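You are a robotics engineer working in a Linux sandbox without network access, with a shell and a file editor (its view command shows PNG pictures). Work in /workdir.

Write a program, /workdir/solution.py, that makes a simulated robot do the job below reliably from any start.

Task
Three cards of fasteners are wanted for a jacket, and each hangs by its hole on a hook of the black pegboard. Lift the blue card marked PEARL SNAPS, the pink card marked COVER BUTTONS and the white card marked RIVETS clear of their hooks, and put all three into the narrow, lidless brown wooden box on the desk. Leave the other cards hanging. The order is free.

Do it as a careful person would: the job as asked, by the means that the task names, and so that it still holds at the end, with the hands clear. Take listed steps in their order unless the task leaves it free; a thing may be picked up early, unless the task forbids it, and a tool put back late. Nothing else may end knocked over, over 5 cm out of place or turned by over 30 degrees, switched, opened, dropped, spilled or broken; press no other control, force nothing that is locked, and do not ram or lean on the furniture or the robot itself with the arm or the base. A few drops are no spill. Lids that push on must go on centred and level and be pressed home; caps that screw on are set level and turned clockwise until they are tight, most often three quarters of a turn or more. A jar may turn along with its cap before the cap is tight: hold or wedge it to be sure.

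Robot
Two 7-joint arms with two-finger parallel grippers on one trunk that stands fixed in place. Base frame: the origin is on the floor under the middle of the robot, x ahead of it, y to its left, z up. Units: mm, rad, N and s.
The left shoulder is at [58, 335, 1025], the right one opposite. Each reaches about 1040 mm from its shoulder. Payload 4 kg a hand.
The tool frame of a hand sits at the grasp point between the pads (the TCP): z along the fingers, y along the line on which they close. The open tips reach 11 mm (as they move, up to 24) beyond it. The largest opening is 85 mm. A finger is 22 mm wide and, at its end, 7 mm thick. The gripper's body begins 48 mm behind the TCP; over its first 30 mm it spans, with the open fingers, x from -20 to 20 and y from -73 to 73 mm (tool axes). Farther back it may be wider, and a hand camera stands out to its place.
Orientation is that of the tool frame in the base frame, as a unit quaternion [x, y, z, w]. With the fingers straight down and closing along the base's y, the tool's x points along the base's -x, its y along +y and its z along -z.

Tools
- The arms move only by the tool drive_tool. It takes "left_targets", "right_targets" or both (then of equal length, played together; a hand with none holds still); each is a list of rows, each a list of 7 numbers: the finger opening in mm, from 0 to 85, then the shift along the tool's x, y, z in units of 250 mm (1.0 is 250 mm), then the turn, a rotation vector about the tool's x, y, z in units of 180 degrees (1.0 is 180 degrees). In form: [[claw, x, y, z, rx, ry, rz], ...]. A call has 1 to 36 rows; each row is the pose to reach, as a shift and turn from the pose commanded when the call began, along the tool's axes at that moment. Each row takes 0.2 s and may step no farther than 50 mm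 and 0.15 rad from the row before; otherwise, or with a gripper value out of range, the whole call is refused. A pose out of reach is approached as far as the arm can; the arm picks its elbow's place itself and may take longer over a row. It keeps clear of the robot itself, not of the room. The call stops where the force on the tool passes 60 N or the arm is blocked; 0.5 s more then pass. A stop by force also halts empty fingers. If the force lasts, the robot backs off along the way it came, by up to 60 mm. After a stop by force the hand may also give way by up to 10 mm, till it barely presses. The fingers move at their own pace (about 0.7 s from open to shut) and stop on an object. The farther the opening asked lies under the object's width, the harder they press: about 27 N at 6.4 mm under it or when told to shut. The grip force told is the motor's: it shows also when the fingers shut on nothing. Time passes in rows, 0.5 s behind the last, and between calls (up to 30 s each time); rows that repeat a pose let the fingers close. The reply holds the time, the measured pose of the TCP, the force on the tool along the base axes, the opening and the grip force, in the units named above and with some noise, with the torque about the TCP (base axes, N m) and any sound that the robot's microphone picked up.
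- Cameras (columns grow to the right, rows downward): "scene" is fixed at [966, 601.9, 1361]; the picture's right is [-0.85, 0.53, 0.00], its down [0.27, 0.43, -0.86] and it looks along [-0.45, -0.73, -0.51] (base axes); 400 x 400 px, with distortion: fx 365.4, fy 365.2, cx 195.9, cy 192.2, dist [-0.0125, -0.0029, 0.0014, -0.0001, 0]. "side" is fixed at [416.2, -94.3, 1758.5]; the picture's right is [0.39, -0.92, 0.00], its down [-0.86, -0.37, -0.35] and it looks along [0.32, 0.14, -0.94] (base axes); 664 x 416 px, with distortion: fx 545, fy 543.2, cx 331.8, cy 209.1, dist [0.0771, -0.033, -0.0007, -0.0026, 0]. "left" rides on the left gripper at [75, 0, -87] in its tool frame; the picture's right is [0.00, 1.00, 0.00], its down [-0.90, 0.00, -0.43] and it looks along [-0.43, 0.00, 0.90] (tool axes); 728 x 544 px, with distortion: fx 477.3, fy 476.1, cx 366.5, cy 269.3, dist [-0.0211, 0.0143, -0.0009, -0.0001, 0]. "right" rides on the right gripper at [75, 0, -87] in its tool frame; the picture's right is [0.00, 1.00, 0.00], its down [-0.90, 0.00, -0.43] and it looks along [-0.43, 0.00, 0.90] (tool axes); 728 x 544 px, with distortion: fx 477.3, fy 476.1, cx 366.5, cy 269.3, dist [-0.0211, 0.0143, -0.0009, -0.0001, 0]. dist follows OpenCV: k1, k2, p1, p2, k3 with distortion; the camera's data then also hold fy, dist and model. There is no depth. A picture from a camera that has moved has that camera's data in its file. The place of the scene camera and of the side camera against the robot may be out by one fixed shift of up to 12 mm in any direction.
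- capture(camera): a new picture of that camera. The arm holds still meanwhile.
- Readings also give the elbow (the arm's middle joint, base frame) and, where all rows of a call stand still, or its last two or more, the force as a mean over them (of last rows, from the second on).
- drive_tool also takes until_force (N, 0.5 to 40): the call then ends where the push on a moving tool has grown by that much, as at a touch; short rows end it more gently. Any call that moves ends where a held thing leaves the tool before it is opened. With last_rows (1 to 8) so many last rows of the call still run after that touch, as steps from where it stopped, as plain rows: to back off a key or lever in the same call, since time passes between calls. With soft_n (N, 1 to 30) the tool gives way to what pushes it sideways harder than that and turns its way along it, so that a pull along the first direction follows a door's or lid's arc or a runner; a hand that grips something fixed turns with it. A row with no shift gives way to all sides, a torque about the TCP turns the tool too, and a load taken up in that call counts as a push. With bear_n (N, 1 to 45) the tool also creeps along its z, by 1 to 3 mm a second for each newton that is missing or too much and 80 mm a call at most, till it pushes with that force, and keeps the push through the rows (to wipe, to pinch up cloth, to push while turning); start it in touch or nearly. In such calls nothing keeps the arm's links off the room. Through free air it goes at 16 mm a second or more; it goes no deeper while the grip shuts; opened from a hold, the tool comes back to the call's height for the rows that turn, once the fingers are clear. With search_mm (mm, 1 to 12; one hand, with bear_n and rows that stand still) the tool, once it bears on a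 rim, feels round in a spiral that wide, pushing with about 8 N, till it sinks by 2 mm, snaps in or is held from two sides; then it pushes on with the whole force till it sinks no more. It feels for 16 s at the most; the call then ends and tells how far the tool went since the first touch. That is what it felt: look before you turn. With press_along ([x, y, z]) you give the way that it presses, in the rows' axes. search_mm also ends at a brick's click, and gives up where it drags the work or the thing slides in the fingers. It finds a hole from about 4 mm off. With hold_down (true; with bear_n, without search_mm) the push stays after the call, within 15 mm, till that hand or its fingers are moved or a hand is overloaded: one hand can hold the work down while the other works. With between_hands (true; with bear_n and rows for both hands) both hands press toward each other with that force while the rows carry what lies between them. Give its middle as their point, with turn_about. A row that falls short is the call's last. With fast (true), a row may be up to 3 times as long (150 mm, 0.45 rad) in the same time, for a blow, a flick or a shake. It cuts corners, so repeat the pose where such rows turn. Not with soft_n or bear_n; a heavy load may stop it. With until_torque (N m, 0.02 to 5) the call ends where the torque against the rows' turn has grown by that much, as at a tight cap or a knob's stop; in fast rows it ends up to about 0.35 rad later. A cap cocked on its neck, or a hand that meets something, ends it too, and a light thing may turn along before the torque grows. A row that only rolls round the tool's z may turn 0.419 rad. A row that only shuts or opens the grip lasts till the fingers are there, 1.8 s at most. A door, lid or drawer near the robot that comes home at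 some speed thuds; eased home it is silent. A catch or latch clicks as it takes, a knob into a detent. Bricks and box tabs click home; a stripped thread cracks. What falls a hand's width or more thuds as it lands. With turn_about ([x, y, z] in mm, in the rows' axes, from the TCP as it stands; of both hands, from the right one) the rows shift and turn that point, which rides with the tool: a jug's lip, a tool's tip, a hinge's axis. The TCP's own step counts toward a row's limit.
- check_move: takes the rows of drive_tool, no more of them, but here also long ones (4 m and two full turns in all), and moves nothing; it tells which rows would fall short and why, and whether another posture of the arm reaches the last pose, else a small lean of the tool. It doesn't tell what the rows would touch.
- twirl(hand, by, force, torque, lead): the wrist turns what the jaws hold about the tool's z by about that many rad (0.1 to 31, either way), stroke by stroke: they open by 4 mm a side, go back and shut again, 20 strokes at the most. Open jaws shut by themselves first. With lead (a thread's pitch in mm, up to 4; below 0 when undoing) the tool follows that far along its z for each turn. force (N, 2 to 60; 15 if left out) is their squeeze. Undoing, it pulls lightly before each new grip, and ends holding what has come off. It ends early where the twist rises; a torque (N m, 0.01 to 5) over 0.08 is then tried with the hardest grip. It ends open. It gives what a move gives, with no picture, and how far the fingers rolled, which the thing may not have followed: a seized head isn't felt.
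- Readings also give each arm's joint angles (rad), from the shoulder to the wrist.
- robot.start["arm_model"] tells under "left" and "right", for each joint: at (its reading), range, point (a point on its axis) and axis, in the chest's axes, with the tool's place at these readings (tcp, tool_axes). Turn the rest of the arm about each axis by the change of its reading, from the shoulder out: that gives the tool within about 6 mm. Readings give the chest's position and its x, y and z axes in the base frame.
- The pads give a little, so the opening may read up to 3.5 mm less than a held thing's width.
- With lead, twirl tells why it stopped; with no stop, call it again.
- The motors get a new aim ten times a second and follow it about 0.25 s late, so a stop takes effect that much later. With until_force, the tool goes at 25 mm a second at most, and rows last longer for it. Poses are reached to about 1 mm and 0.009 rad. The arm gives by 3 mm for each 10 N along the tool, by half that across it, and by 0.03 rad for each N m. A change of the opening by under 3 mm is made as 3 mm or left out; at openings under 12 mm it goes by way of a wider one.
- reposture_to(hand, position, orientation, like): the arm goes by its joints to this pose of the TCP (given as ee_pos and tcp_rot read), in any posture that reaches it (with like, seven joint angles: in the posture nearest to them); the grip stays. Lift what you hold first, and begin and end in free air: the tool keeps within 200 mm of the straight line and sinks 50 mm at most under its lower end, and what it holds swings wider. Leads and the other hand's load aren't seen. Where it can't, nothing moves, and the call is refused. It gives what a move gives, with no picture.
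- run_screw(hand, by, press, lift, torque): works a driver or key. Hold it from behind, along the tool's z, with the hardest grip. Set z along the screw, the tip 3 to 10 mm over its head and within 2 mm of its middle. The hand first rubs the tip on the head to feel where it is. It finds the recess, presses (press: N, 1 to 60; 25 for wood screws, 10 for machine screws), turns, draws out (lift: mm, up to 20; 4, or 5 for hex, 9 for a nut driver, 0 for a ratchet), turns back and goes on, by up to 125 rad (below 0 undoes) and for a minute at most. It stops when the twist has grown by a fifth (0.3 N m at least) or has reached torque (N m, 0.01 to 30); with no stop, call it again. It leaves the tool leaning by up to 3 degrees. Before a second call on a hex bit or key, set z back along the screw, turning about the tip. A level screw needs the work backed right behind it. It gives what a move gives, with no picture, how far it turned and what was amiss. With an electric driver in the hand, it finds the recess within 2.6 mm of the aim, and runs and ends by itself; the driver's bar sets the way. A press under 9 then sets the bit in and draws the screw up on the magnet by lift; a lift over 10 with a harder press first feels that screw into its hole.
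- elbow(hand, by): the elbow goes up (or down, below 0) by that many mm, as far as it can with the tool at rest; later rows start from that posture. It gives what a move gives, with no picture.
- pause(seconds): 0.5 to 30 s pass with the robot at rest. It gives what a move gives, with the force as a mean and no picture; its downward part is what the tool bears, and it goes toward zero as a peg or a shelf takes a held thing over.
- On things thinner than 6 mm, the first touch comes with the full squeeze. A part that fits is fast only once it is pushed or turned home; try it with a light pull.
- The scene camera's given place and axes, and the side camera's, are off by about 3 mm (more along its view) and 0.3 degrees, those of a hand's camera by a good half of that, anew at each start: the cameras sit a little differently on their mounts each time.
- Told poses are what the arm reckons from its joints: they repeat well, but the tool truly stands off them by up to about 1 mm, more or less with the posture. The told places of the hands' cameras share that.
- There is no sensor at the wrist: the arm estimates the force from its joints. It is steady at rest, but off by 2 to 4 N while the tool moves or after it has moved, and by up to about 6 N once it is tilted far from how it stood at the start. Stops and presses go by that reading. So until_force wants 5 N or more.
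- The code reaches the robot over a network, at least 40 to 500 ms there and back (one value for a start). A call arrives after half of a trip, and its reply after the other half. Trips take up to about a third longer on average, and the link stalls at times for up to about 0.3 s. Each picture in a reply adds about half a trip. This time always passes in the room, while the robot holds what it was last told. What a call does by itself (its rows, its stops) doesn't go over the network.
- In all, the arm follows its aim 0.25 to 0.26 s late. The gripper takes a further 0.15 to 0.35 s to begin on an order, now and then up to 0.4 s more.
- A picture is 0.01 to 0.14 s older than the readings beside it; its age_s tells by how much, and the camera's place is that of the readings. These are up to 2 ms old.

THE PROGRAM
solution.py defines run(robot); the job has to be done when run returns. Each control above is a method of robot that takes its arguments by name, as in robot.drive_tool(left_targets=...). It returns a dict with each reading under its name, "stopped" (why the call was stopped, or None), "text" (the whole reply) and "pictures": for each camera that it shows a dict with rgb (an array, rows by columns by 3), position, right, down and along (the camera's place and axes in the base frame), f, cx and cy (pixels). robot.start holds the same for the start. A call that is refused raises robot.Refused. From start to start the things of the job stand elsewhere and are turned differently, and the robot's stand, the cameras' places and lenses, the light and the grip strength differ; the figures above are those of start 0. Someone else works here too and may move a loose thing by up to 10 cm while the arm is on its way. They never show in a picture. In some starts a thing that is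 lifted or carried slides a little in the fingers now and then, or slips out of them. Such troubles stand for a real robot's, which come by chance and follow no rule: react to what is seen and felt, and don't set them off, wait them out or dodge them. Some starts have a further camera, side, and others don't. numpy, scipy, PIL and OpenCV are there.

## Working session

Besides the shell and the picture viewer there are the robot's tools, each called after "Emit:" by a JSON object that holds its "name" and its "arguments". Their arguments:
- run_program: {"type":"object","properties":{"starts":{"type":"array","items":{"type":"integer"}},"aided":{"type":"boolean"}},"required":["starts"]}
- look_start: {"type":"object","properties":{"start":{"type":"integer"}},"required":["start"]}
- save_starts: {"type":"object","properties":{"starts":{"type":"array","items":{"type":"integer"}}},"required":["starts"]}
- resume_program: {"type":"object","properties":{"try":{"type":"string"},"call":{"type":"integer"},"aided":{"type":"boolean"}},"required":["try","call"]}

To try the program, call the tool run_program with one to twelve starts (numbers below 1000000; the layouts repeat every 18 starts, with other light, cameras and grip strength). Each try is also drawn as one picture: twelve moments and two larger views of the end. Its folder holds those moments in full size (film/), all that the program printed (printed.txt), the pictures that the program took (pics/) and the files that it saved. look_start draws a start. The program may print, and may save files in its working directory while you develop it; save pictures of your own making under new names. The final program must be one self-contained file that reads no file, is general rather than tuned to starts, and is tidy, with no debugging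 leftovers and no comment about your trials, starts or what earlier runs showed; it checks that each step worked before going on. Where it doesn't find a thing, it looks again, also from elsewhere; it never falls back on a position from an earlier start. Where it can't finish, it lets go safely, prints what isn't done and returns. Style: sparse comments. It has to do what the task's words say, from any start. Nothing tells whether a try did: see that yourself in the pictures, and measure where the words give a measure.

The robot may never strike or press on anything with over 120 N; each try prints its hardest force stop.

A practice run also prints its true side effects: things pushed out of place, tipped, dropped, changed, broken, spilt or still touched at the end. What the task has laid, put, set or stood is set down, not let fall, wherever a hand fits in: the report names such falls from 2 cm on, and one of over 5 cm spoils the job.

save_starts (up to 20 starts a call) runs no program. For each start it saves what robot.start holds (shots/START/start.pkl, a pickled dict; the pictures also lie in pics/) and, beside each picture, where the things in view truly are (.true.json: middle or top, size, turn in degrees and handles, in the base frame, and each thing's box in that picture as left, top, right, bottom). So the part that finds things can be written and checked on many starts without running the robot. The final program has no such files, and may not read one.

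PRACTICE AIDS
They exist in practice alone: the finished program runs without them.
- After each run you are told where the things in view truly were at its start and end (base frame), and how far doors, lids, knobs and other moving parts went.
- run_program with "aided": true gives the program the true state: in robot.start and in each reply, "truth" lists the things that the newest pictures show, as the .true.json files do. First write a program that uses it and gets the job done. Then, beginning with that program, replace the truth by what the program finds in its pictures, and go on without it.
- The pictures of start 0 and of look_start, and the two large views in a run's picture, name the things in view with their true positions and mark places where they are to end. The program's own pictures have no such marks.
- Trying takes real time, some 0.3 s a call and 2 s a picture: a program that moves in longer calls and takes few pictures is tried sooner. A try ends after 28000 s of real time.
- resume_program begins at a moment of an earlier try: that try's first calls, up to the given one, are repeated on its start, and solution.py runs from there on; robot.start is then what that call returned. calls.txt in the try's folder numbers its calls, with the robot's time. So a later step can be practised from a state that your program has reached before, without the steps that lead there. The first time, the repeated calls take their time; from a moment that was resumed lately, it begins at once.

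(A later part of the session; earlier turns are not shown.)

```bash
cd /workdir && cat src/f_job.py
```

```text
# ---------------------------------------------------------------- taking a card

GRIP_BELOW = 24.0       # a card is pinched at its right edge, this far below its middle
GRIP_DEPTH = 25.0
PITCH_DEG = 32.0


def slanted(R, slant_deg):
    """Tool axes that point down and to the left into a board with axes R, and that way's level part."""
    right, _, out = R.T
    slant, pitch = math.radians(slant_deg), math.radians(PITCH_DEG)
    way = -right * math.cos(slant) - out * math.sin(slant)
    return axes(way * math.cos(pitch) - UP * math.sin(pitch), -UP), way


class Pinch:
    """One finger slips behind a card's edge; the closing fingers then swing the card round on its hook."""

    def __init__(self, board, card, slant_deg):
        out = board.R[:, 2]
        depth = board.to_local(card.p)[2]
        rim = card.to_world([CARD[0], -GRIP_BELOW, -0.8])

        def opened(deg, overlap, behind):
            R, way = slanted(board.R, deg)
            front = R[:, 1] * np.sign(R[:, 1] @ out)
            return Pose(rim + front * (42.5 - behind) + way * overlap - R[:, 2] * tip_reach(85), R)

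        overlap = np.clip((board.to_local(rim)[2] - 15.7) / math.sin(math.radians(slant_deg)), 10, 20)
        self.approach = [opened(slant_deg + 8, -25, 6), opened(slant_deg + 6, 5, 6), opened(slant_deg, overlap, 2)]
        self.standoff = self.approach[0].shifted(board.R @ [-30, 10, 75])

        R, self.way = slanted(board.R, slant_deg - 3)
        self.depth = max(depth + 2, CARD[0] * abs(self.way @ out) + 5)
        swung = Pose(card.p + out * (self.depth - depth), axes(np.cross(UP, self.way), -self.way))
        self.shut = Pose(swung.to_world([CARD[0] - GRIP_DEPTH, -GRIP_BELOW, 0]) - R[:, 2] * tip_reach(3), R)
        self.held = self.shut.inverse() @ swung

    def closing(self, rows):
        parts = np.linspace(0, 1, rows + 1)[1:]
        return [self.approach[-1].blend(self.shut, t) for t in parts], list(85 - 76 * parts)

    def room(self, blocks):
        path, gaps = self.closing(5)
        return min(clearance(carried(hand_balls(gap), pose), blocks)
                   for pose, gap in zip(self.approach + path, [85] * 3 + gaps))


# ---------------------------------------------------------------- laying a card

@dataclass
class Laying:
    """The card goes in on a long edge, its foot by one wall, and is left to lean on the other."""

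    way: int
    side: int
    lean_deg: float
    tilt_deg: float
    along: float

    def card(self, box, level):
        ahead, wall = self.way * box.R[:, 0], self.side * box.R[:, 1]
        R = turn(np.cross(UP, wall), self.lean_deg) @ turn(wall, self.tilt_deg) @ axes(np.cross(UP, ahead), UP)
        foot = (CARD * [[-1, -1, 0], [-1, 1, 0]]) @ R.T
        height = WALL - BOX[2] + level - foot[:, 2].min()
        return Pose(box.p + ahead * self.along + UP * height - wall * (28 + (foot @ wall).min()), R)

    def poses(self, box, level, held):
        """The tool's poses over the box and in it."""
        down = self.card(box, level) @ held.inverse()
        return down.shifted(UP * (90 - level) + 10 * self.side * box.R[:, 1]), down


def box_walls(box):
    x, y, z = BOX
    return [block(box, s * np.array(a), s * np.array(b)) for s in (-1, 1)
            for a, b in (([-x, y - WALL, -z], [x, y, z]), ([x - WALL, -y, -z], [x, y, z]))]


# ---------------------------------------------------------------- the job

class Job:
    def __init__(self, robot):
        self.robot = robot
        self.hand, self.watcher = Arm(robot, "right"), Arm(robot, "left")
        self.board = None       # x to the right, y up, z out; its origin level with the top row of hooks
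        self.boxes = []         # the box's pose each time that it was measured
        self.watched = None     # the watcher's view at the last of those times
        self.tint = None        # of the box's inside at that time
        self.places = {}        # where each wanted card was last seen hanging
        self.laid = []
        self.lean = None        # the way that the cards in the box lean
        for arm in (self.hand, self.watcher):
            if arm.side in robot.start["pictures"] and arm.gap > 84.5:
                arm.mount_errors.append(mount_error(robot.start["pictures"][arm.side], arm.pose))

    @property
    def box(self):
        return self.boxes[-1]

    def look(self, arm):
        reply = self.robot.capture(camera=arm.side)
        note_truth(self, reply)  # DEBUG
        picture = reply["pictures"][arm.side]
        if arm.gap > 84.5 and len(arm.mount_errors) < 3:
            arm.mount_errors.append(mount_error(picture, arm.pose))
        error = np.median(arm.mount_errors or [np.zeros(3)], axis=0)
        return View(picture, arm.pose.R @ error).hide(self.hand.body()).hide(self.watcher.body())

    def held_card(self):
        """Balls that cover the card in the fingers, if there is one."""
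        if self.hand.held is None:
            return np.empty((0, 4))
        balls = np.vstack([beads([x, -CARD[1], 0], [x, CARD[1], 0], 7) for x in np.linspace(-CARD[0], CARD[0], 9)])
        return carried(balls, self.hand.pose @ self.hand.held)

    def fixtures(self, depth=48.0):
        """The pegboard with cards this far out, its hooks and the trays over them."""
        reaches = [(-2000, 1000, depth), (-5, 6, HOOK_LENGTH + 1), (-ROW_PITCH - 5, -ROW_PITCH + 6, HOOK_LENGTH + 1),
                   (46, 225, 85)]
        return [block(self.board, [-2000, low, -500], [2000, high, out]) for low, high, out in reaches]

    def surroundings(self):
        return self.fixtures() + [block(self.watcher.pose, [-60, -75, -330], [105, 75, 15])]

    def ways(self, goal):
        """What the hand must avoid on its way to goal, and places that it may go by."""
        hand, out = self.hand, self.board.R[:, 2]
        desk = block(Pose(np.zeros(3), np.eye(3)), [-2000, -2000, 0], [2000, 2000, DESK_HEIGHT + 2 * BOX[2]])
        middle = (hand.aim.p + goal.p) / 2
        near, far = hand.shoulder + [220, 0, 125], hand.shoulder + [420, 235, 60]
        hubs = [[middle + 100 * out], [middle + 100 * UP], [middle + 170 * out + 80 * UP], [near], [far], [near, far]]
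        return self.surroundings() + [desk], hubs

    def reaches(self, goal):
        return self.hand.route(goal, *self.ways(goal)) is not None

    def go(self, goal):
        if not self.hand.travel(goal, *self.ways(goal)):
            raise Trouble("the hand did not get where it should")

    def look_from(self, pose):
        self.go(pose)
        return self.look(self.hand)

    # ---- finding things

    def survey(self):
        """Finds the pegboard with the watcher, draws the hand back from it, and finds the box."""
        watcher = self.watcher
        watcher.move(watcher.aim.shifted(UP * max(0.0, DESK_HEIGHT + 430 - watcher.aim.p[2])))
        for yaw, eye in itertools.product((-68, -40, -90, -10), ([480, 35, 265], [400, -100, 300])):
            eye = watcher.shoulder + eye
            if not watcher.travel(aiming(eye, eye + turn(UP, yaw) @ [1, 0, -0.93], UP), [], []):
                continue
            view = self.look(watcher)
            cards = find_cards(view)
            if len(cards) >= 3:
                break
        else:
            raise Trouble("the pegboard was not found")
        R = upright(np.median([card.R[:, 2] for card in cards], axis=0))
        top = max(cards, key=lambda card: card.p[2])
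        depth = np.mean([(card.p - top.p) @ R[:, 2] for card in cards]) - 42
        self.board = Pose(top.p + R @ [0, HOLE_UP - 4, depth], R)
        self.places = {title_of(view, card, 0.3): card for card in cards}
        trace("survey", len(cards), list(self.places), self.board.p, R[:, 2])  # DEBUG

        hand = self.hand
        short = 220 - self.board.to_local(hand.aim.p)[2]
        if not hand.move(hand.aim.shifted(R[:, 2] * max(0.0, short)), gap=85):
            raise Trouble("the hand could not back away from the pegboard")
        ray = view.eye.R[:, 2]
        ahead = view.eye.p + ray * (DESK_HEIGHT + BOX[2] - view.eye.p[2]) / ray[2]
        box, score = find_box([view], ahead, 280, True)
        trace("box guess", box.p, score)  # DEBUG
        self.measure_box(box.p if score > 0.4 else ahead, score > 0.4)

    def look_down(self, spot, rise):
        """Both cameras look at a spot on the desk, the hand's from above; gives the hand's view."""
        back = unit((self.hand.shoulder - spot) * [1, 1, 0])
        eye = spot + 120 * back + rise * UP
        eye += self.board.R[:, 2] * max(0.0, 190 - self.board.to_local(eye)[2])
        self.go(aiming(eye, spot + 50 * back, -back))
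        post = aiming((self.watcher.aim @ HAND_CAMERA).p, spot + 70 * UP, UP)
        if self.watcher.aim.apart(post)[1] > 0.12:
            self.watcher.travel(post, self.fixtures(), [])
        self.watched = self.look(self.watcher).hide(self.held_card())
        return self.look(self.hand).hide(self.held_card())

    def measure_box(self, near, sure):
        """Finds the box from above: at near if sure of that, else on the desk around it."""
        empty = self.lean is None
        spots = [(near, True)] if sure else []
        spots += [(near + self.board.R[:, 0] * x, False) for x in (0, 180, -150)]
        for _ in range(7):
            if not spots:
                break
            spot, close = spots.pop(0)
            try:
                view = self.look_down(spot, 360 if close else 480)
            except Trouble:
                continue
            box, score = find_box([view], spot, 130 if close else 240, empty)
            trace("box", close, box.p, score, box_error(self, box))  # DEBUG
            if score > 0.55 and close and np.linalg.norm(box.p - spot) < 35:
                self.boxes.append(box)
                self.tint = tint_inside(view, box)
                return
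            if score > 0.45 and (not close or np.linalg.norm(box.p - spot) > 15):
                spots.insert(0, (box.p, True))
        raise Trouble("the wooden box was not found")

    def face(self, title):
        """Looks along the pegboard till the card is read; gives that view, the card and all cards in it."""
        known = [card.p for name, card in self.places.items() if name] or [self.board.to_world([0, -HOLE_UP, 40])]
        spots = [np.mean(known, axis=0) + self.board.R @ [HOOK_PITCH * i, -ROW_PITCH * row, 0]
                 for row in (0, 0.5) for i in (1, 0, 2.5, -1.5)]
        tried = 0
        while spots:
            own = title in self.places and tried < 2
            spot = self.places[title].p + self.board.R @ [-40 * tried, 0, 0] if own else spots.pop(0)
            tried += own
            try:
                view = self.look_from(aiming(spot + self.board.R @ [60, 10, 290], spot + 40 * UP, -UP))
            except Trouble:
                continue
            cards = find_cards(view)
            read = {title_of(view, card, 0.5): card for card in cards}
            trace("face", title, len(cards), list(read))  # DEBUG
            self.places.update(read)
            if title in read and abs((read[title].p - spot) @ self.board.R[:, 0]) < 70:
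                return view, read[title], cards
        raise Trouble("it was not found on the pegboard")

    def measure(self, title):
        """Measures the card and the board behind it from two sides; gives the card and its neighbours."""
        front, card, cards = self.face(title)
        others = [other for other in cards if other is not card]
        R = slanted(self.board.R, 58)[0] @ HAND_CAMERA.R
        slant = self.look_from(Pose(card.p - 235 * R[:, 2], R) @ HAND_CAMERA.inverse())
        card = fit_hanging([slant, front], card, (2, 1.5, 1, 0.5, 0.25))
        if min(support([view], card_outline, card, 0.25)[0] for view in (front, slant)) < 0.75:
            raise Trouble("two looks at the card did not agree")
        plane = board_behind([front, slant], card, self.board.R)
        trace("card", card.p, rotvec(self.board.R.T @ card.R) * 57.3, plane and plane.to_local(card.p), plane and plane.R[:, 2], card_error(self, card, plane))  # DEBUG
        if plane is not None:
            self.board = Pose(plane.p + UP * (self.board.p[2] - plane.p[2]), plane.R)
        if abs(card.p[2] + HOLE_UP - self.board.p[2]) < 20:
            self.board.p[2] = card.p[2] + HOLE_UP
        return card, others

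    # ---- taking a card

    def plan_pinch(self, card, others):
        """The flattest slant that keeps the hand off the board and off the other cards."""
        blocks = self.fixtures(0.0)[::3] + [block(other, -CARD - 1, CARD + 1) for other in others]
        hook = self.board.to_local(card.p)[0]
        blocks += [block(self.board, [hook + x - 2, y - 3, 0], [hook + x + 2, y + 5, HOOK_LENGTH])
                   for x in (0, HOOK_PITCH) for y in (0, -ROW_PITCH)]
        pinches = [Pinch(self.board, card, deg) for deg in range(38, 58, 2)]
        rooms = [min(pinch.room(blocks), 5.5) for pinch in pinches]
        trace("pinch", 38 + 2 * np.argmax(rooms), np.array(rooms))  # DEBUG
        if max(rooms) < 0:
            raise Trouble("there is no room for the fingers beside it")
        return pinches[int(np.argmax(rooms))]

    def fetch(self, title):
        hand = self.hand
        hand.fingers(85)
        pinch = self.plan_pinch(*self.measure(title))
        self.go(pinch.standoff)
        if not (hand.move(pinch.approach[0], mm=20) and hand.move(*pinch.approach[1:], mm=8, rad=0.04)):
            hand.move(pinch.approach[0], pinch.standoff, mm=10)
            raise Trouble("the fingers met something beside it")
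        path, gaps = pinch.closing(18)
        if hand.play(path + path[-1:], gaps + gaps[-1:]) and hand.fingers(0) and hand.holds():
            out, start = self.board.R[:, 2], hand.aim
            free = start.shifted(out * (HOOK_LENGTH + 13 - pinch.depth) + 3.5 * UP)
            if hand.move(start.shifted(3 * out + 1.5 * UP), free, mm=4) and hand.holds():
                hand.held = pinch.held
                hand.move(free.shifted(self.board.R @ [-30, 0, 58]), mm=30)
                return
        hand.fingers(14)
        clear = hand.aim.shifted(-45 * pinch.way)
        hand.move(clear, clear.shifted(70 * self.board.R[:, 2]), mm=8)
        raise Trouble("it did not come off its hook")

    # ---- laying a card

    def level(self, laying):
        """How high over the box's floor the card's foot is let go."""
        crossing = self.lean is not None and laying.side * self.box.R[:, 1] @ self.lean < 0
        return 4 + 3.5 * len(self.laid) + 28 * crossing

    def poses(self, laying):
        return laying.poses(self.box, self.level(laying), self.hand.held)

    def cost(self, laying):
        hand, (above, down) = self.hand, self.poses(laying)
        slack, room = np.min(list(hand.rehearse([above, down], self.surroundings())), axis=0)
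        inner = clearance(carried(hand_balls(12), down), box_walls(self.box))
        if slack < 0.05 or room < 5 or inner < 3:
            return math.inf
        return (laying.lean_deg + 1.5 * abs(laying.tilt_deg) + 0.4 * abs(laying.along) + 2 * self.level(laying)
                + 60 * max(0, 0.4 - slack) + max(0, 25 - room) + 2 * max(0, 7 - inner) + 3 * hand.aim.apart(above)[1])

    def come_over_box(self, shunned=()):
        """Brings the card over the box in the best way that the arm can reach, and gives that way."""
        layings = [Laying(*option)
                   for option in itertools.product((1, -1), (1, -1), (20, 26, 32), (0, -7, 7), (0, -12, 12))]
        costs = [self.cost(laying) + 30 * shunned.count(laying) for laying in layings]
        for i in np.argsort(costs)[:12]:
            above = self.poses(layings[i])[0]
            if math.isfinite(costs[i]) and self.reaches(above):
                trace("laying", layings[i], costs[i])  # DEBUG
                self.go(above)
                return layings[i]
        raise Trouble("the hand can't reach into the box")

    def watch(self):
        """The watcher sees how the card sits in the fingers, and whether the box still stands where it did."""
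        hand = self.hand
        if not hand.holds():
            raise Trouble("it slipped out of the fingers")
        view = self.look(self.watcher)
        card = hand.pose @ hand.held
        if abs(card.R[:, 2] @ unit(card.p - view.eye.p)) > 0.35:
            held = fit_held(view, hand.pose, hand.held)
            trace("held", held and held.p, held and rotvec(hand.held.R.T @ held.R) * 57.3, held_error(self, held))  # DEBUG
            hand.held = held or hand.held
        return box_unmoved(self.watched, view.hide(self.held_card()), self.box)

    def lower(self, laying):
        """Lowers the card and lets it go; False if it met something on the way, and then it is lifted again."""
        hand, (above, down) = self.hand, self.poses(laying)
        hand.move(above, down.blend(above, 0.12), down, mm=5, until_force=8)
        if hand.pose.p[2] - down.p[2] > 12 and hand.holds():
            hand.move(above, mm=12)
            return False
        self.lean = laying.side * self.box.R[:, 1]
        self.let_go()
        return True

    def let_go(self):
        hand = self.hand
        upward = (hand.aim @ hand.held).R[:, 0]
        hand.held = None
        hand.fingers(12)
        hand.move(hand.aim.shifted(35 * upward), mm=4)
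        hand.move(hand.aim.shifted(25 * upward + 60 * UP), mm=25)

    def lay(self):
        out = max(0.0, 190 - self.board.to_local(self.box.p)[2])
        self.go(Pose(self.box.p + self.board.R @ [10, 235, out], slanted(self.board.R, 45)[0]))
        stands, false_alarms, shunned = self.watch(), 0, []
        for _ in range(5):
            if not stands:
                self.measure_box(self.box.p, True)
                false_alarms = (false_alarms + 1) * (box_moved(*self.boxes[-2:]) < 10)
            laying = self.come_over_box(shunned)
            stands = self.watch() or false_alarms > 1
            if stands:
                if self.lower(laying):
                    return
                shunned.append(laying)
                stands = False
        raise Trouble("it did not go into the box")

    def set_down(self):
        """Gives a card up where the box stands or stood, which is clear of other things."""
        for box in self.boxes[::-1]:
            self.boxes.append(box)
            try:
                laying = self.come_over_box()
            except Trouble:
                continue
            self.hand.move(self.poses(laying)[1], mm=5, until_force=8)
            self.let_go()
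            return

    def bring(self, title):
        """Takes one card to the box, and sees that it lies there."""
        hand = self.hand
        for attempt in range(5):
            try:
                if hand.held is None:
                    self.fetch(title)
                self.lay()
                break
            except Trouble as error:
                trace("bring trouble", error)  # DEBUG
                if not hand.holds():
                    hand.held = None
                if attempt == 4:
                    if hand.held is not None:
                        self.set_down()
                    raise
        hand.fingers(85)
        before = self.tint
        self.measure_box(self.box.p, True)
        trace("inside", title, before, self.tint)  # DEBUG
        if np.linalg.norm(self.tint - before) < 0.1:
            raise Trouble("it was let go, but is not seen in the box")
        self.laid.append(title)

    def work(self):
        self.survey()
        for title in WANTED:
            try:
                self.bring(title)
            except Trouble as error:
                print(f"{title}: {error}")
            if self.hand.held is not None:
                return


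def run(robot):
    job = Job(robot)
    try:
        job.work()
    except (Trouble, robot.Refused) as error:
        print(f"Stopped: {error}")
    missing = [title for title in WANTED if title not in job.laid]
    print(f"Not in the box: {', '.join(missing)}" if missing else "All three cards are in the box.")
```

```bash
cd /workdir && cat src/c_see.py src/d_find.py
```

```text
# ---------------------------------------------------------------- pictures

class View:
    """A picture with its camera. Colours are in hundreds of levels, and NaN where nothing is seen."""

    def __init__(self, picture, shift=0.0):
        self.rgb = np.asarray(picture["rgb"], np.uint8)
        self.eye = Pose(np.array(picture["position"], float) + shift,
                        np.column_stack([picture["right"], picture["down"], picture["along"]]).astype(float))
        self.focal = np.array([picture["f"], picture.get("fy", picture["f"])], float)
        self.centre = np.array([picture["cx"], picture["cy"]], float)
        self.dist = np.array(picture.get("dist", np.zeros(5)), float)
        self.hidden = np.zeros(self.rgb.shape[:2], np.uint8)
        self.image = cv2.GaussianBlur(self.rgb / np.float32(100), (0, 0), 0.7)

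    def hide(self, balls):
        """Masks what these balls cover."""
        local = self.eye.to_local(balls[:, :3])
        seen = (local[:, 2] > balls[:, 3] + 25) & (np.abs(local[:, :2]).max(axis=1) < 1.5 * local[:, 2])
        for (x, y), r in zip(self.project(balls[seen, :3]), (balls[seen, 3] + 1.5) * self.focal[0] / local[seen, 2]):
            cv2.circle(self.hidden, (int(x), int(y)), int(r) + 2, 1, -1)
        self.image[self.hidden > 0] = np.nan
        return self

    def project(self, points):
        local = self.eye.to_local(points)
        flat = np.clip(local[..., :2] / np.maximum(local[..., 2:], 1), -1.6, 1.6)
        x, y = flat[..., 0], flat[..., 1]
        k1, k2, p1, p2, k3 = self.dist
        r = np.minimum(x * x + y * y, 1.2)
        grow = 1 + r * (k1 + r * (k2 + r * k3))
        bent = [x * grow + 2 * p1 * x * y + p2 * (r + 2 * x * x), y * grow + p1 * (r + 2 * y * y) + 2 * p2 * x * y]
        return np.stack(bent, axis=-1) * self.focal + self.centre

    def ray(self, pixel):
        return unit(self.eye.R @ [*((pixel - self.centre) / self.focal), 1.0])

    def pixel_size(self, point):
        return self.eye.to_local(point)[2] / self.focal[0]

    def sample(self, points):
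        grid = self.project(points).reshape(len(points), -1, 2).astype(np.float32)
        return cv2.remap(self.image, grid, None, cv2.INTER_LINEAR, borderValue=(math.nan,) * 3).reshape(points.shape)

    def flatten(self, plane, half, step):
        """What lies in the x-y plane of a pose; columns run along its x and rows along its y."""
        x, y = np.meshgrid(*(np.arange(-round(h / step), round(h / step) + 1) * step for h in half))
        return self.sample(plane.to_world(np.dstack([x, y, 0 * x])))


def edge(a, b, across, pieces, sign=0):
    """An edge as short pieces: (points, the way across, +1 if that way is darker or 0 if unknown)."""
    points = np.linspace(a, b, 5 * pieces).reshape(pieces, 5, 3)
    return [(piece, np.array(across, float), sign) for piece in points]


def edge_strength(view, edges, places, turns, blur):
    """For each placing of the edges, how sharp a step the picture shows at each piece."""
    points, across, signs = (np.array(part) for part in zip(*edges))
    reach = max(blur, 0.8 * view.pixel_size(places[0] + turns[0] @ points.mean(axis=(0, 1))))
    sides = np.array([points + k * reach * across[:, None] for k in (-1, 1, -2.5, 2.5)])
    world = (sides.reshape(-1, 3) @ turns.transpose(0, 2, 1) + places[:, None]).reshape(-1, *sides.shape)
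    colours = view.sample(world)
    step = (colours[:, 0] - colours[:, 1] - 0.3 * (colours[:, 2] - colours[:, 3])).mean(axis=2)
    return np.where(signs, np.maximum(step.mean(axis=2), 0), np.sqrt((step ** 2).mean(axis=2)))


def fit(views, outline, pose, moves, sizes, knee=0.6):
    """Shifts and turns a pose until its outline lies on the edges in the views.

    outline(eye) lists the edges seen from eye, in the thing's own axes. Each of moves is a shift and a
    turn (base axes) that displaces the outline by about 1 mm; sizes are the search steps, coarse to fine.
    Edges much stronger than knee all count alike.
    """
    span = {1: 12, 2: 8, 3: 3, 4: 2}[len(moves)]
    grid = np.array(sorted(itertools.product(range(-span, span + 1), repeat=len(moves)), key=np.linalg.norm))
    for size in sizes:
        tries = size * grid @ np.array(moves, float)
        places, turns = pose.p + tries[:, :3], Rotation.from_rotvec(tries[:, 3:]).as_matrix() @ pose.R
        score = 0
        for view in views:
            strength = edge_strength(view, outline(pose.to_local(view.eye.p)), places, turns, 0.7 * size)
            strength = np.where(np.isnan(strength), strength[0], strength)[:, ~np.isnan(strength[0])]
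            score += (strength / (strength + knee)).sum(axis=1)
        best = int(np.argmax(score))
        pose = Pose(places[best], turns[best])
    return pose


def support(views, outline, pose, least):
    """The share of the outline's visible pieces that show a step of at least this strength, and their number."""
    strength = np.hstack([edge_strength(view, outline(pose.to_local(view.eye.p)), pose.p[None], pose.R[None], 1.2)[0]
                          for view in views])
    seen = strength[~np.isnan(strength)]
    return (seen > least).sum() / max(1, len(seen)), len(seen)


def likeness(views, plane, half, step, darker=math.inf):
    """How alike two views show the fine pattern of a plane, up to 1; only of its parts darker than that."""
    grains = []
    for view in views:
        grey = view.flatten(plane, half, step).mean(axis=2)
        level = np.log(grey + 0.1)
        grain = cv2.GaussianBlur(level, (5, 5), 1) - cv2.GaussianBlur(level, (13, 13), 3)
        unfit = cv2.dilate((~(grey < darker)).astype(np.uint8), np.ones((13, 13), np.uint8))
        grains.append(np.where(unfit, np.nan, np.clip(grain, -0.06, 0.06)))
    both = ~np.isnan(grains[0] + grains[1])
    return np.corrcoef(grains[0][both], grains[1][both])[0, 1] if both.mean() > 0.05 and both.sum() > 250 else -1.0


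def shift(direction):
    return [*direction, 0, 0, 0]


def spin(axis, radius):
    return [0, 0, 0, *(np.asarray(axis) / radius)]


def finger_outline(eye):
    edges = []
    for s in (-1, 1):
        edges += edge([11, s * 49.25, -24], [11, s * 49.25, 4], [0, s, 0], 3, 1)
        edges += edge([11, s * 44.15, -24], [11, s * 44.15, 4], [0, -s, 0], 3, 1)
        edges += edge([11, s * 44.6, -26.5], [11, s * 48.8, -26.5], [0, 0, -1], 3, 1)
        edges += edge([9, s * 42.6, -26.5], [-5, s * 42.6, -26.5], [0, 0, -1], 1)
        edges += edge([-11, s * 42.6, -18], [-11, s * 42.6, 4], [-1, 0, 0], 2)
    return edges


def mount_error(picture, tool):
    """How far a hand's camera sits from its told place (tool axes), going by the wide open fingers."""
    view = View(picture)
    view.image = np.log(view.image + 0.12)
    seen = fit([view], finger_outline, tool, [shift(a) for a in tool.R.T], (2, 1, 0.5, 0.25, 0.12))
    return -tool.to_local(seen.p)


# ---------------------------------------------------------------- cards

def card_outline(eye, sign=1):
    edges = []
    for axis, pieces in ((0, 6), (1, 4)):
        for s in (-1, 1):
            across, along = s * np.eye(3)[axis], np.eye(3)[1 - axis] * (CARD[1 - axis] - 3)
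            back = (eye @ across > CARD[axis]) == (eye[2] > 0)
            middle = across * CARD + [0, 0, -CARD[2] if back else CARD[2]]
            edges += edge(middle - along, middle + along, across, pieces, sign)
    return edges


def upright(normal):
    """The axes of a card or board that faces this way: right, up, out."""
    return axes(normal * [1, 1, 0], np.cross(UP, normal))


def fit_hanging(views, pose, sizes=(3, 2, 1, 0.5, 0.25)):
    right, up, out = pose.R.T
    depth = unit(pose.p - views[0].eye.p)
    across = axes(depth, UP).T[:2]
    moves = [shift(across[0]), shift(across[1]), shift(2.5 * depth), spin(UP, 30)]
    return fit(views, card_outline, pose, moves, sizes)


def card_from_corners(view, corners):
    """The upright card whose corners are seen at these pixels, or None if no card looks like that."""
    middle = corners.mean(axis=0)
    ray = view.ray(middle)
    place = view.eye.p + ray * view.focal[0] * math.sqrt(3 * CARD[0] * CARD[1] / cv2.contourArea(corners))
    model = CARD * [[-1, -1, 0], [-1, 1, 0], [1, 1, 0], [1, -1, 0]]

    def posed(q):
        return Pose(q[:3], turn(UP, q[3]) @ upright(-ray))

    rough = view.project(posed([*place, 0] * np.ones(4)).to_world(model))
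    rings = [np.roll(ring, k, axis=0) for ring in (corners, corners[::-1]) for k in range(4)]
    ring = min(rings, key=lambda r: np.linalg.norm(r - rough))
    best = min((least_squares(lambda q: (view.project(posed(q).to_world(model)) - ring).ravel(), [*place, yaw])
                for yaw in (-30, 30)), key=lambda found: found.cost)
    size = np.linalg.norm(ring[0] - ring[2])
    return posed(best.x) if np.abs(best.fun).max() < 1.5 + 0.015 * size and abs(best.x[3]) < 68 else None


def find_cards(view):
    """The upright cards that stand out from a dark ground in one view."""
    bright = np.where(view.hidden, 0, cv2.GaussianBlur(view.rgb, (0, 0), 0.8).max(axis=2))
    found = []
    for level in (75, 105, 140, 175):
        mask = cv2.morphologyEx((bright > level).astype(np.uint8), cv2.MORPH_OPEN, np.ones((3, 3), np.uint8))
        for contour in cv2.findContours(mask, cv2.RETR_LIST, cv2.CHAIN_APPROX_SIMPLE)[0]:
            hull = cv2.convexHull(contour).astype(np.float32)
            area = cv2.contourArea(hull)
            if area < 500 or len(hull) < 4 or cv2.contourArea(contour) < 0.85 * area:
                continue
            corners = cv2.approxPolyDP(hull, 0.03 * cv2.arcLength(hull, True), True)[:, 0]
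            if len(corners) != 4 or any(cv2.pointPolygonTest(hull, view.project(c.p), False) > 0 for c in found):
                continue
            pose = card_from_corners(view, corners)
            if pose is None or not 120 < np.linalg.norm(pose.p - view.eye.p) < 1200:
                continue
            pose = fit_hanging([view], pose, (2, 1.5, 1, 0.5))
            share, seen = support([view], card_outline, pose, 0.25)
            if share >= 0.8 and seen >= 14:
                found.append(pose)
    return found


def fit_held(view, tool, held):
    """Where a pinched card sits in the tool frame, or None if the view doesn't show it there."""
    def outline(eye):
        return card_outline(eye, 0)

    x, y, z = tool.R.T
    guesses = [Pose(held.p, turn([0, 1, 0], deg) @ held.R) for deg in (0, -20, 20)]
    fits = [fit([view], outline, tool @ guess, [shift(x), shift(z), spin(y, 50)], (4, 3, 2, 1, 0.5), 0.3)
            for guess in guesses]
    (share, seen), pose = max(((support([view], outline, pose, 0.12), pose) for pose in fits), key=lambda f: f[0])
    return tool.inverse() @ pose if share >= 0.75 and seen >= 10 else None


def card_colour(view, pose):
    """The colour of a card's bare face, in hundreds of levels."""
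    face = view.flatten(pose, CARD[:2] - 4, 3).reshape(-1, 3)
    face = face[~np.isnan(face[:, 0])]
    return np.median(face, axis=0) if len(face) > 40 else np.full(3, np.nan)


def colour_name(rgb):
    red, green, blue = rgb
    if blue > 1.22 * red and blue > 0.6:
        return "blue"
    if red > 1.08 * green and blue > 0.55 * red and green > 0.55 * red and blue - green > -0.25 * (red - green):
        return "pink"
    return "white" if min(rgb) > 0.7 * max(rgb) and max(rgb) > 1.0 else "other"


def lettering(title, width):
    """A picture of the title in bold capitals, this many pixels wide, light on dark."""
    sheet = np.zeros((120, 80 * len(title) + 40), np.uint8)
    x = 20
    for letter in title:
        cv2.putText(sheet, letter, (x, 90), cv2.FONT_HERSHEY_SIMPLEX, 3, 255, 11, cv2.LINE_AA)
        x += 26 if letter == " " else cv2.getTextSize(letter, cv2.FONT_HERSHEY_SIMPLEX, 3, 5)[0][0]
    x, y, w, h = cv2.boundingRect(sheet)
    return cv2.resize(sheet[y:y + h, x:x + w], (width, round(0.95 * h * width / w)), interpolation=cv2.INTER_AREA)


def title_match(view, pose, title):
    """How well the words at the head of a card match the title, up to 1."""
    head = pose @ Pose(np.array([0, 34.5, CARD[2]]), turn([1, 0, 0], 180))
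    ink = -view.flatten(head, (36, 11), 1 / 3).mean(axis=2)
    if np.isnan(ink).any():
        return 0.0

    def strokes(image):
        return cv2.GaussianBlur(image - image.mean(axis=1, keepdims=True), (0, 0), 1.5)

    return max(cv2.matchTemplate(strokes(ink)[:, 3:-3], strokes(lettering(title, width).astype(np.float32)),
                                 cv2.TM_CCOEFF_NORMED).max() for width in range(180, 202, 3))


def title_of(view, card, least):
    """The wanted title that a card bears and whose colour it has, or None."""
    colour = colour_name(card_colour(view, card))
    return next((title for title in WANTED if WANTED[title] == colour and title_match(view, card, title) > least), None)


def board_behind(views, card, R):
    """The plane behind a card on which the pegboard's holes agree between two views, or None."""
    def agreement(plane):
        return likeness(views, plane, (230, 150), 2, 0.72)

    plane = max((Pose(card.p - R[:, 2] * depth, R) for depth in np.arange(6, HOOK_LENGTH, 2.0)), key=agreement)
    for size in (1.0, 0.5):
        plane = max((Pose(plane.p + plane.R[:, 2] * size * i, turn(UP, 0.4 * size * j) @ plane.R)
                     for i in (-1, 0, 1) for j in (-1, 0, 1)), key=agreement)
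    return plane if agreement(plane) > 0.4 else None
```

```bash
cd /workdir && cat src/e_box.py src/z_debug.py build.py dev/sum.py dev/lg.sh dev/data.py dev/fake2.py
```

```text
# ---------------------------------------------------------------- the box

def box_outline(eye, empty=False):
    """The rim's near inner and far outer edges, and in an empty box the floor's."""
    inner, rim, floor = BOX - WALL, BOX[2] - 0.8, WALL - BOX[2]
    edges = []
    for axis, pieces in ((0, 4), (1, 8)):
        for s in (-1, 1):
            across, along = s * np.eye(3)[axis], np.eye(3)[1 - axis] * (inner[1 - axis] - 2)

            def line(out, z):
                return edge(across * out + UP * z - along, across * out + UP * z + along, across, pieces)

            near = eye @ across > inner[axis] - 4
            edges += line(inner[axis] + 0.5 if near else BOX[axis] - 0.5, rim)
            for piece in line(inner[axis], floor) if empty and not near else ():
                at_rim = piece[0] + (eye - piece[0]) * (rim - floor) / (eye[2] - floor)
                if np.all(np.abs(at_rim[:, :2]) < inner[:2]) and np.all(at_rim @ across > 3 - inner[axis]):
                    edges.append(piece)
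    return edges


def fit_box(views, pose, empty, height=False):
    def outline(eye):
        return box_outline(eye, empty)

    along, across, turning = shift(pose.R[:, 0]), shift(pose.R[:, 1]), spin(UP, 70)
    for moves in ([across, turning], [along], [across, turning]):
        pose = fit(views, outline, pose, moves, [1.4], 0.08)
    lift = [shift(1.5 * unit(views[0].eye.p - pose.p))] if height else []
    return fit(views, outline, pose, [along, across, turning] + lift, (1, 0.5), 0.15)


def box_score(views, pose, empty):
    """How well the views bear out a box here, up to 1: crisp edges, and wood all round the rim."""
    def outline(eye):
        return box_outline(eye, empty)

    corners = (BOX - [WALL / 2, WALL / 2, 0]) * [[-1, -1, 1], [1, -1, 1], [1, 1, 1], [-1, 1, 1]]
    ring = pose.to_world([np.linspace(corners[i - 1], corners[i], 20) for i in range(4)])
    colours = np.vstack([view.sample(ring).reshape(-1, 3) for view in views])
    colours = colours[~np.isnan(colours[:, 0])]
    if len(colours) < 15:
        return 0.0
    return np.mean([support(views, outline, pose, least)[0] for least in (0.02, 0.04, 0.08)]) * wooden(colours).mean()


def wooden(colours):
    red, green, blue = np.moveaxis(colours, -1, 0)
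    return (red > 1.12 * green) & (green > 1.12 * blue) & (red > 0.25)


def box_guesses(view, around, radius, count):
    """The likeliest places of the box with its middle at the height of around, best first."""
    step, found = 3.0, []
    for yaw in range(0, 180, 4):
        plane = Pose(around + UP * BOX[2], turn(UP, yaw))
        image = view.flatten(plane, radius + BOX[:2] + 15, step)
        grey, wood = np.log(image.mean(axis=2) + 0.2), wooden(image).astype(np.float32)
        eye = plane.to_local(view.eye.p)
        place = np.meshgrid(*((np.arange(n) - n // 2) * step for n in grey.shape[::-1]))
        score, brown = 0, 0
        for axis in (0, 1):
            window = [1, 1]
            window[1 - axis] = round(2 * (BOX[1 - axis] - WALL) / step) | 1

            def at(values, out):
                return np.roll(values, -round(out / step), axis=1 - axis)

            rise = np.nan_to_num(np.clip(at(grey, step) - at(grey, -step), -0.3, 0.3))
            rise, timber = cv2.blur(rise, window), cv2.blur(wood, window)
            for s in (-1, 1):
                near = s * (eye[axis] - place[axis]) > BOX[axis] - WALL
                lip = np.where(near, at(rise, s * (BOX[axis] - WALL)), at(rise, s * BOX[axis]))
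                score += np.sqrt(np.abs(lip))
                brown += at(timber, s * (BOX[axis] - WALL / 2)) / 4
        middle = np.nan_to_num(grey, nan=np.nanmedian(grey))
        hollow = cv2.blur(middle, (65, 29)) * 65 * 29 - cv2.blur(middle, (57, 23)) * 57 * 23
        hollow = hollow / (65 * 29 - 57 * 23) - cv2.blur(middle, (49, 17))
        score = (score + 2 * np.minimum(np.abs(hollow), 0.3)) * brown ** 2 * (np.hypot(*place) < radius)
        for _ in range(2):
            _, best, _, (i, j) = cv2.minMaxLoc(score)
            found.append((best, Pose(around + plane.R @ [place[0][j, i], place[1][j, i], 0], plane.R)))
            cv2.circle(score, (i, j), 8, 0, -1)
    guesses = []
    for _, pose in sorted(found, key=lambda f: -f[0]):
        if len(guesses) < count and all(box_moved(pose, other) > 20 for other in guesses):
            guesses.append(pose)
    return guesses


def box_moved(a, b):
    """How far the ends of the box lie apart between two poses."""
    return np.linalg.norm(a.p - b.p) + BOX[0] * abs(a.R[:, 0] @ b.R[:, 1])


def find_box(views, around, radius, empty):
    """The box's pose near around and its score."""
    guesses = [guess for view in views for guess in box_guesses(view, around, radius, 2)]
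    fits = [fit_box(views, guess, empty) for guess in guesses]
    return max(((pose, box_score(views, pose, empty)) for pose in fits), key=lambda found: found[1])


def box_unmoved(before, now, box):
    """Whether two views from one place show an end of the box just the same."""
    ends = [Pose(box.to_world([s * (BOX[0] - 15), 0, BOX[2]]), box.R) for s in (-1, 1)]
    trace("unmoved?", *[likeness([before, now], end, (36, 60), 1.5) for end in ends])  # DEBUG
    return max(likeness([before, now], end, (36, 60), 1.5) for end in ends) > 0.75


def tint_inside(view, box):
    """The shares of red and of blue, against green, in what lies uppermost in the box."""
    colours = view.flatten(box.shifted(-5 * UP), (55, 22), 3).reshape(-1, 3)
    return np.nanmedian(colours[:, [0, 2]] / (colours[:, [1]] + 0.01), axis=0)


import time as _time
_T = {}
def trace(*a):
    with np.printoptions(precision=2, suppress=True, linewidth=250):
        print('%4.0f' % _time.process_time(), *[round(float(x), 2) if isinstance(x, (float, np.floating)) else x for x in a], file=open('log.txt', 'a'))
def note_truth(job, reply):
    _T.pop('card', None)
    _T['cards'] = []
    for t in reply.get('truth', []):
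        if t['name'] == 'carved oak box':
            b = Pose(np.array(t['centre']) + [0, 0, .5], turn(UP, t['yaw']))
            if 'box' in _T and box_moved(b, _T['box']) > 2: trace('   TRUE BOX MOVED', _T['box'].p, b.p, box_moved(b, _T['box']))
            _T['box'] = b
        if t['name'] == 'notions card':
            _T['cards'].append(np.array(t['centre']))
    trace('pic', list(reply['pictures']), list(reply) if 'k' not in _T else ''); _T['k'] = 1
def box_error(job, p):
    if 'box' not in _T: return ''
    b = _T['box']
    return 'err', np.array([*b.to_local(p.p)[:2], np.degrees(np.arcsin(p.R[:, 0] @ b.R[:, 1] * np.sign(p.R[:, 0] @ b.R[:, 0])))])
def card_error(job, card, plane):
    if not _T['cards']: return ''
    c = min(_T['cards'], key=lambda c: np.linalg.norm(c - card.p))
    return 'err', (card.p - c) @ job.board.R
def held_error(job, held):
    if not _T['cards']: return ''
    c = min(_T['cards'], key=lambda c: np.linalg.norm(c - job.hand.pose.p))
    return 'true', job.hand.pose.to_local(c)
import sys,glob
parts=[open(f).read().strip('\n') for f in sorted(glob.glob('/workdir/src/[a-g]_*.py'))]
s='\n\n\n'.join(parts)+'\n'
if 'final' in sys.argv: s=''.join(l for l in s.splitlines(True) if '# DEBUG' not in l)
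else: s+=open('/workdir/src/z_debug.py').read()
open('/workdir/solution.py','w').write(s)
import sys,re,glob,numpy as np
for d in sorted(glob.glob(f'/workdir/runs/{sys.argv[1]}*')):
    L=open(d+'/log.txt').read().splitlines(); o={}
    num=lambda s:[float(x) for x in re.findall(r'-?\d+\.?\d*(?:e-?\d+)?',s)]
    def col(key): return [num(l.split(key,1)[1]) for l in L if re.match(r' *\d+ '+re.escape(key),l)]
    box=col('box True'); card=col('card'); held=col('held [' ); un=col('unmoved?'); pin=col('pinch'); ins=col('inside')
    mv=[l for l in L if re.match(r' *\d+ right \d',l)]
    F=[np.linalg.norm(num(re.findall(r'\[([^\]]*)\]',l)[2])) for l in mv]
    off=[float(re.search(r'off (\S+)',l)[1]) for l in mv]
    stops=[l.rsplit(']',1)[1].split(None,2)[2][:25] for l in mv if len(l.rsplit(']',1)[1].split())>2]
    s=f"{d.split('/')[-1]} guess {col('box guess')[0][-1]} box {[b[3] for b in box]}"
    if box and len(box[0])>4: s+=f" boxerr {np.abs([b[4:7] for b in box]).max(0)}"
    s+=f" n0 {[c[8] if len(c)>=12 else None for c in card]} th {[int(p[0]) for p in pin]} faces {len(col('face'))} noheld {sum('held None' in l for l in L)} heldrot {max([abs(h[5]) for h in held] or [0])} unm {min([max(u) for u in un] or [9])} tint {[round(float(np.hypot(i[0]-i[2],i[1]-i[3])),2) for i in ins]} F {max(F):.0f} off {max(off)} {stops} {[l.split(None,1)[1][:70] for l in L if 'trouble' in l or 'MOVED' in l]}"
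    print(s)
#!/bin/bash
grep -v -E '^ *[0-9]+ (right|left|pic) ' runs/$1/log.txt | sed -e "s/array//g; s/  */ /g" | cut -c1-${2:-150}
import sys,glob,json,pickle,re,time,numpy as np,cv2
sys.path.insert(0,'/workdir/dev')
from tools import load
from boxes import truth,origin,B,U,N
from mont import mont
np.set_printoptions(precision=1,suppress=True,linewidth=200)
def trace(*a): print(*a)
for f in ['a_head','b_robot','c_see']+[g.split('/')[-1][:-3] for g in sorted(glob.glob('/workdir/src/[de]_*.py'))]:
    exec(compile(open(f'/workdir/src/{f}.py').read(),f,'exec'))
def eye_of(c): return Pose(np.array(c['position']),np.column_stack([c['right'],c['down'],c['along']]))
def told_mount(s,h):
    st=pickle.load(open(f'/workdir/shots/{s}/start.pkl','rb'))
    return Pose(np.array(st[h+'_ee_pos']),Rotation.from_quat(st[h+'_tcp_rot']).as_matrix()).inverse()@eye_of(st['pictures'][h])
def tool_of(path):
    s=int(re.search(r'(?:start|shots/)(\d+)/',path)[1]); h=path.split('_')[-1][:-4]
    return eye_of(load(path))@(told_mount(s,h) if s<18 else HAND_CAMERA).inverse()
def view(path,gap=85,extra=(),off=np.zeros(3),hide=True):
    c=load(path); hid=list(extra); sh=0
    if path.endswith(('left.png','right.png')):
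        t=tool_of(path); sh=t.R@off
        if hide: hid.append(carried(hand_balls(gap),t))
    v=View(c,sh)
    for b in hid: v.hide(b)
    return v
def pics(run): return [f for f in sorted(glob.glob(f'/workdir/runs/{run}/pics/*.png')) if '/000_' not in f]
def truebox(s):
    b=[t for t in truth(s%18) if t['name']=='carved oak box'][0]; return Pose(np.array(b['centre'])+[0,0,.5],turn(UP,b['yaw']))
def trueboard(s): return Pose(origin(truth(s%18)),np.column_stack([U,UP,N]))
LOOK=(0,1,2,7,9,10,13,17)
def show(a): return np.nan_to_num(a*100)[:,:,::-1].clip(0,255).astype(np.uint8)
# kinematic stand-in with perception stubs, to shake out logic and planning errors offline
import pickle, json, glob, sys, numpy as np, math, time, traceback
from scipy.spatial.transform import Rotation
sys.path.insert(0,'/workdir/dev')
from boxes import truth,origin,B,U,N
S={'__name__':'sol'}; exec(compile(open('/workdir/solution.py').read(),'/workdir/solution.py','exec'),S)
Pose,UP,turn=S['Pose'],S['UP'],S['turn']
np.set_printoptions(precision=1,suppress=True,linewidth=200)
class Fake:
    class Refused(Exception): pass
    def __init__(s,i,box=None):
        s.start=pickle.load(open(f'/workdir/shots/{i}/start.pkl','rb'))
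        s.st=dict(s.start); s.arms={k:S['Arm'](s,k) for k in ('left','right')}
        T=truth(i); s.board=Pose(origin(T),np.column_stack([U,UP,N]))
        b=[t for t in T if t['name']=='carved oak box'][0]; s.box=Pose(np.array(b['centre'])+[0,0,.5],turn(UP,b['yaw']))
        if box is not None: s.box=Pose(s.board.to_world([box[0],793.5,box[1]]),turn(UP,box[2]))
        s.cards={t:Pose(s.board.to_world([u,z,n]),s.board.R) for t,u,z,n in (('PEARL SNAPS',0,1011,28.5),('COVER BUTTONS',-140,1011,36.3),('RIVETS',-280,1011,44.7),('a',140,1011,45),('b',-420,1011,28),('c',140,852,30))}
        bl=S['block']; s.things={'sew':[bl(s.board,[-395,760,402],[-245,890,752])],'mach':[bl(s.board,[-800,760,440],[-410,1075,620])],
          'board':[bl(s.board,[-900,0,-100],[900,2000,0])],'tray':[bl(s.board,[-900,1108,0],[240,1285,83])],'nb':[bl(s.cards['a'],-S['CARD'],S['CARD'])]}
        s.least={}; s.pics=0; s.calls=0
    def drive_tool(s,left_targets=None,right_targets=None,**kw):
        k='left' if left_targets else 'right'; rows=np.array(left_targets or right_targets); a=s.arms[k]
        assert len(rows)<=36; s.calls+=1
        prev=base=a.aim
        for r in rows:
            p=base@Pose(r[1:4]*250,Rotation.from_rotvec(r[4:]*math.pi).as_matrix())
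            d,an=prev.apart(p); assert d<=50 and an<=.15,(d,an); prev=p
            q,e,w=a.posture(p,.3); q[[4,6]]=(a.joints+S['wrap'](q-a.joints))[[4,6]]; a.joints=q
            balls=np.vstack([S['carried'](S['hand_balls'](r[0]),p),S['beads'](e,w,55,40)])
            for n,b in s.things.items(): s.least[n]=min(s.least.get(n,999),round(S['clearance'](balls,b)))
            s.least['slack']=min(s.least.get('slack',9),round(float(a.slack(q)),2))
        a.aim=p; s.st['t']+=.2*len(rows)+.7; g=max(3,rows[-1][0])
        s.st.update({k+'_ee_pos':p.p,k+'_tcp_rot':Rotation.from_matrix(p.R).as_quat(),k+'_joint angles':q,k+'_elbow':e,k+'_finger_gap':g,k+'_finger_force':25 if g==3 else 0})
        return dict(s.st)
    def capture(s,camera):
        s.pics+=1; e=s.arms[camera].aim@S['HAND_CAMERA']; pic=dict(s.start['pictures'][camera],position=e.p,right=e.R[:,0],down=e.R[:,1],along=e.R[:,2])
        return dict(s.st,pictures={camera:pic})
def stubs(f):
    S.update(mount_error=lambda *a:np.zeros(3),find_cards=lambda v:list(f.cards.values()),
      title_of=lambda v,c,l:next((t for t,p in f.cards.items() if p is c and len(t)>1),None),
      fit_hanging=lambda v,c,s:c,support=lambda *a:(1,20),board_behind=lambda v,c,R:Pose(c.p-N*f.board.to_local(c.p)[2],f.board.R),
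      find_box=lambda *a:(f.box,np.float64(.8)),fit_box=lambda *a:f.box,box_score=lambda *a:.8,fit_held=lambda v,t,h:h)
    def colour(v,b): return np.array([len(f.cards),0.])
    S.update(tint_inside=colour,box_unmoved=lambda *a:True)
    if 'fetch0' not in S: S['fetch0']=S['Job'].fetch
    def fetch(s,title):
        S['fetch0'](s,title); f.cards.pop(title); f.last=S['WANTED'][title]
    S['Job'].fetch=fetch
def one(i,box=None,quiet=True):
    out=[]
    S['trace']=(lambda *a: out.append(a)) if quiet else print
    S['print']=lambda *a: out.append(('PRINT',*a))
    f=Fake(i,box); stubs(f); t=time.time()
    try: S['run'](f)
    except Exception: traceback.print_exc()
    print(i,box or '',round(f.st['t']),'s',f.pics,f.calls,'cpu',round(time.time()-t),f.least,[int(a[1]) for a in out if a[0]=='pinch'],[(*a[1].__dict__.values(),round(a[2])) for a in out if a[0]=='laying'][:1],[str(a[1]) for a in out if a[0]=='PRINT' or 'trouble' in a[0]],flush=True)
if __name__=='__main__':
    for i in map(int,sys.argv[2:]): one(i,None,sys.argv[1]=='q')
```

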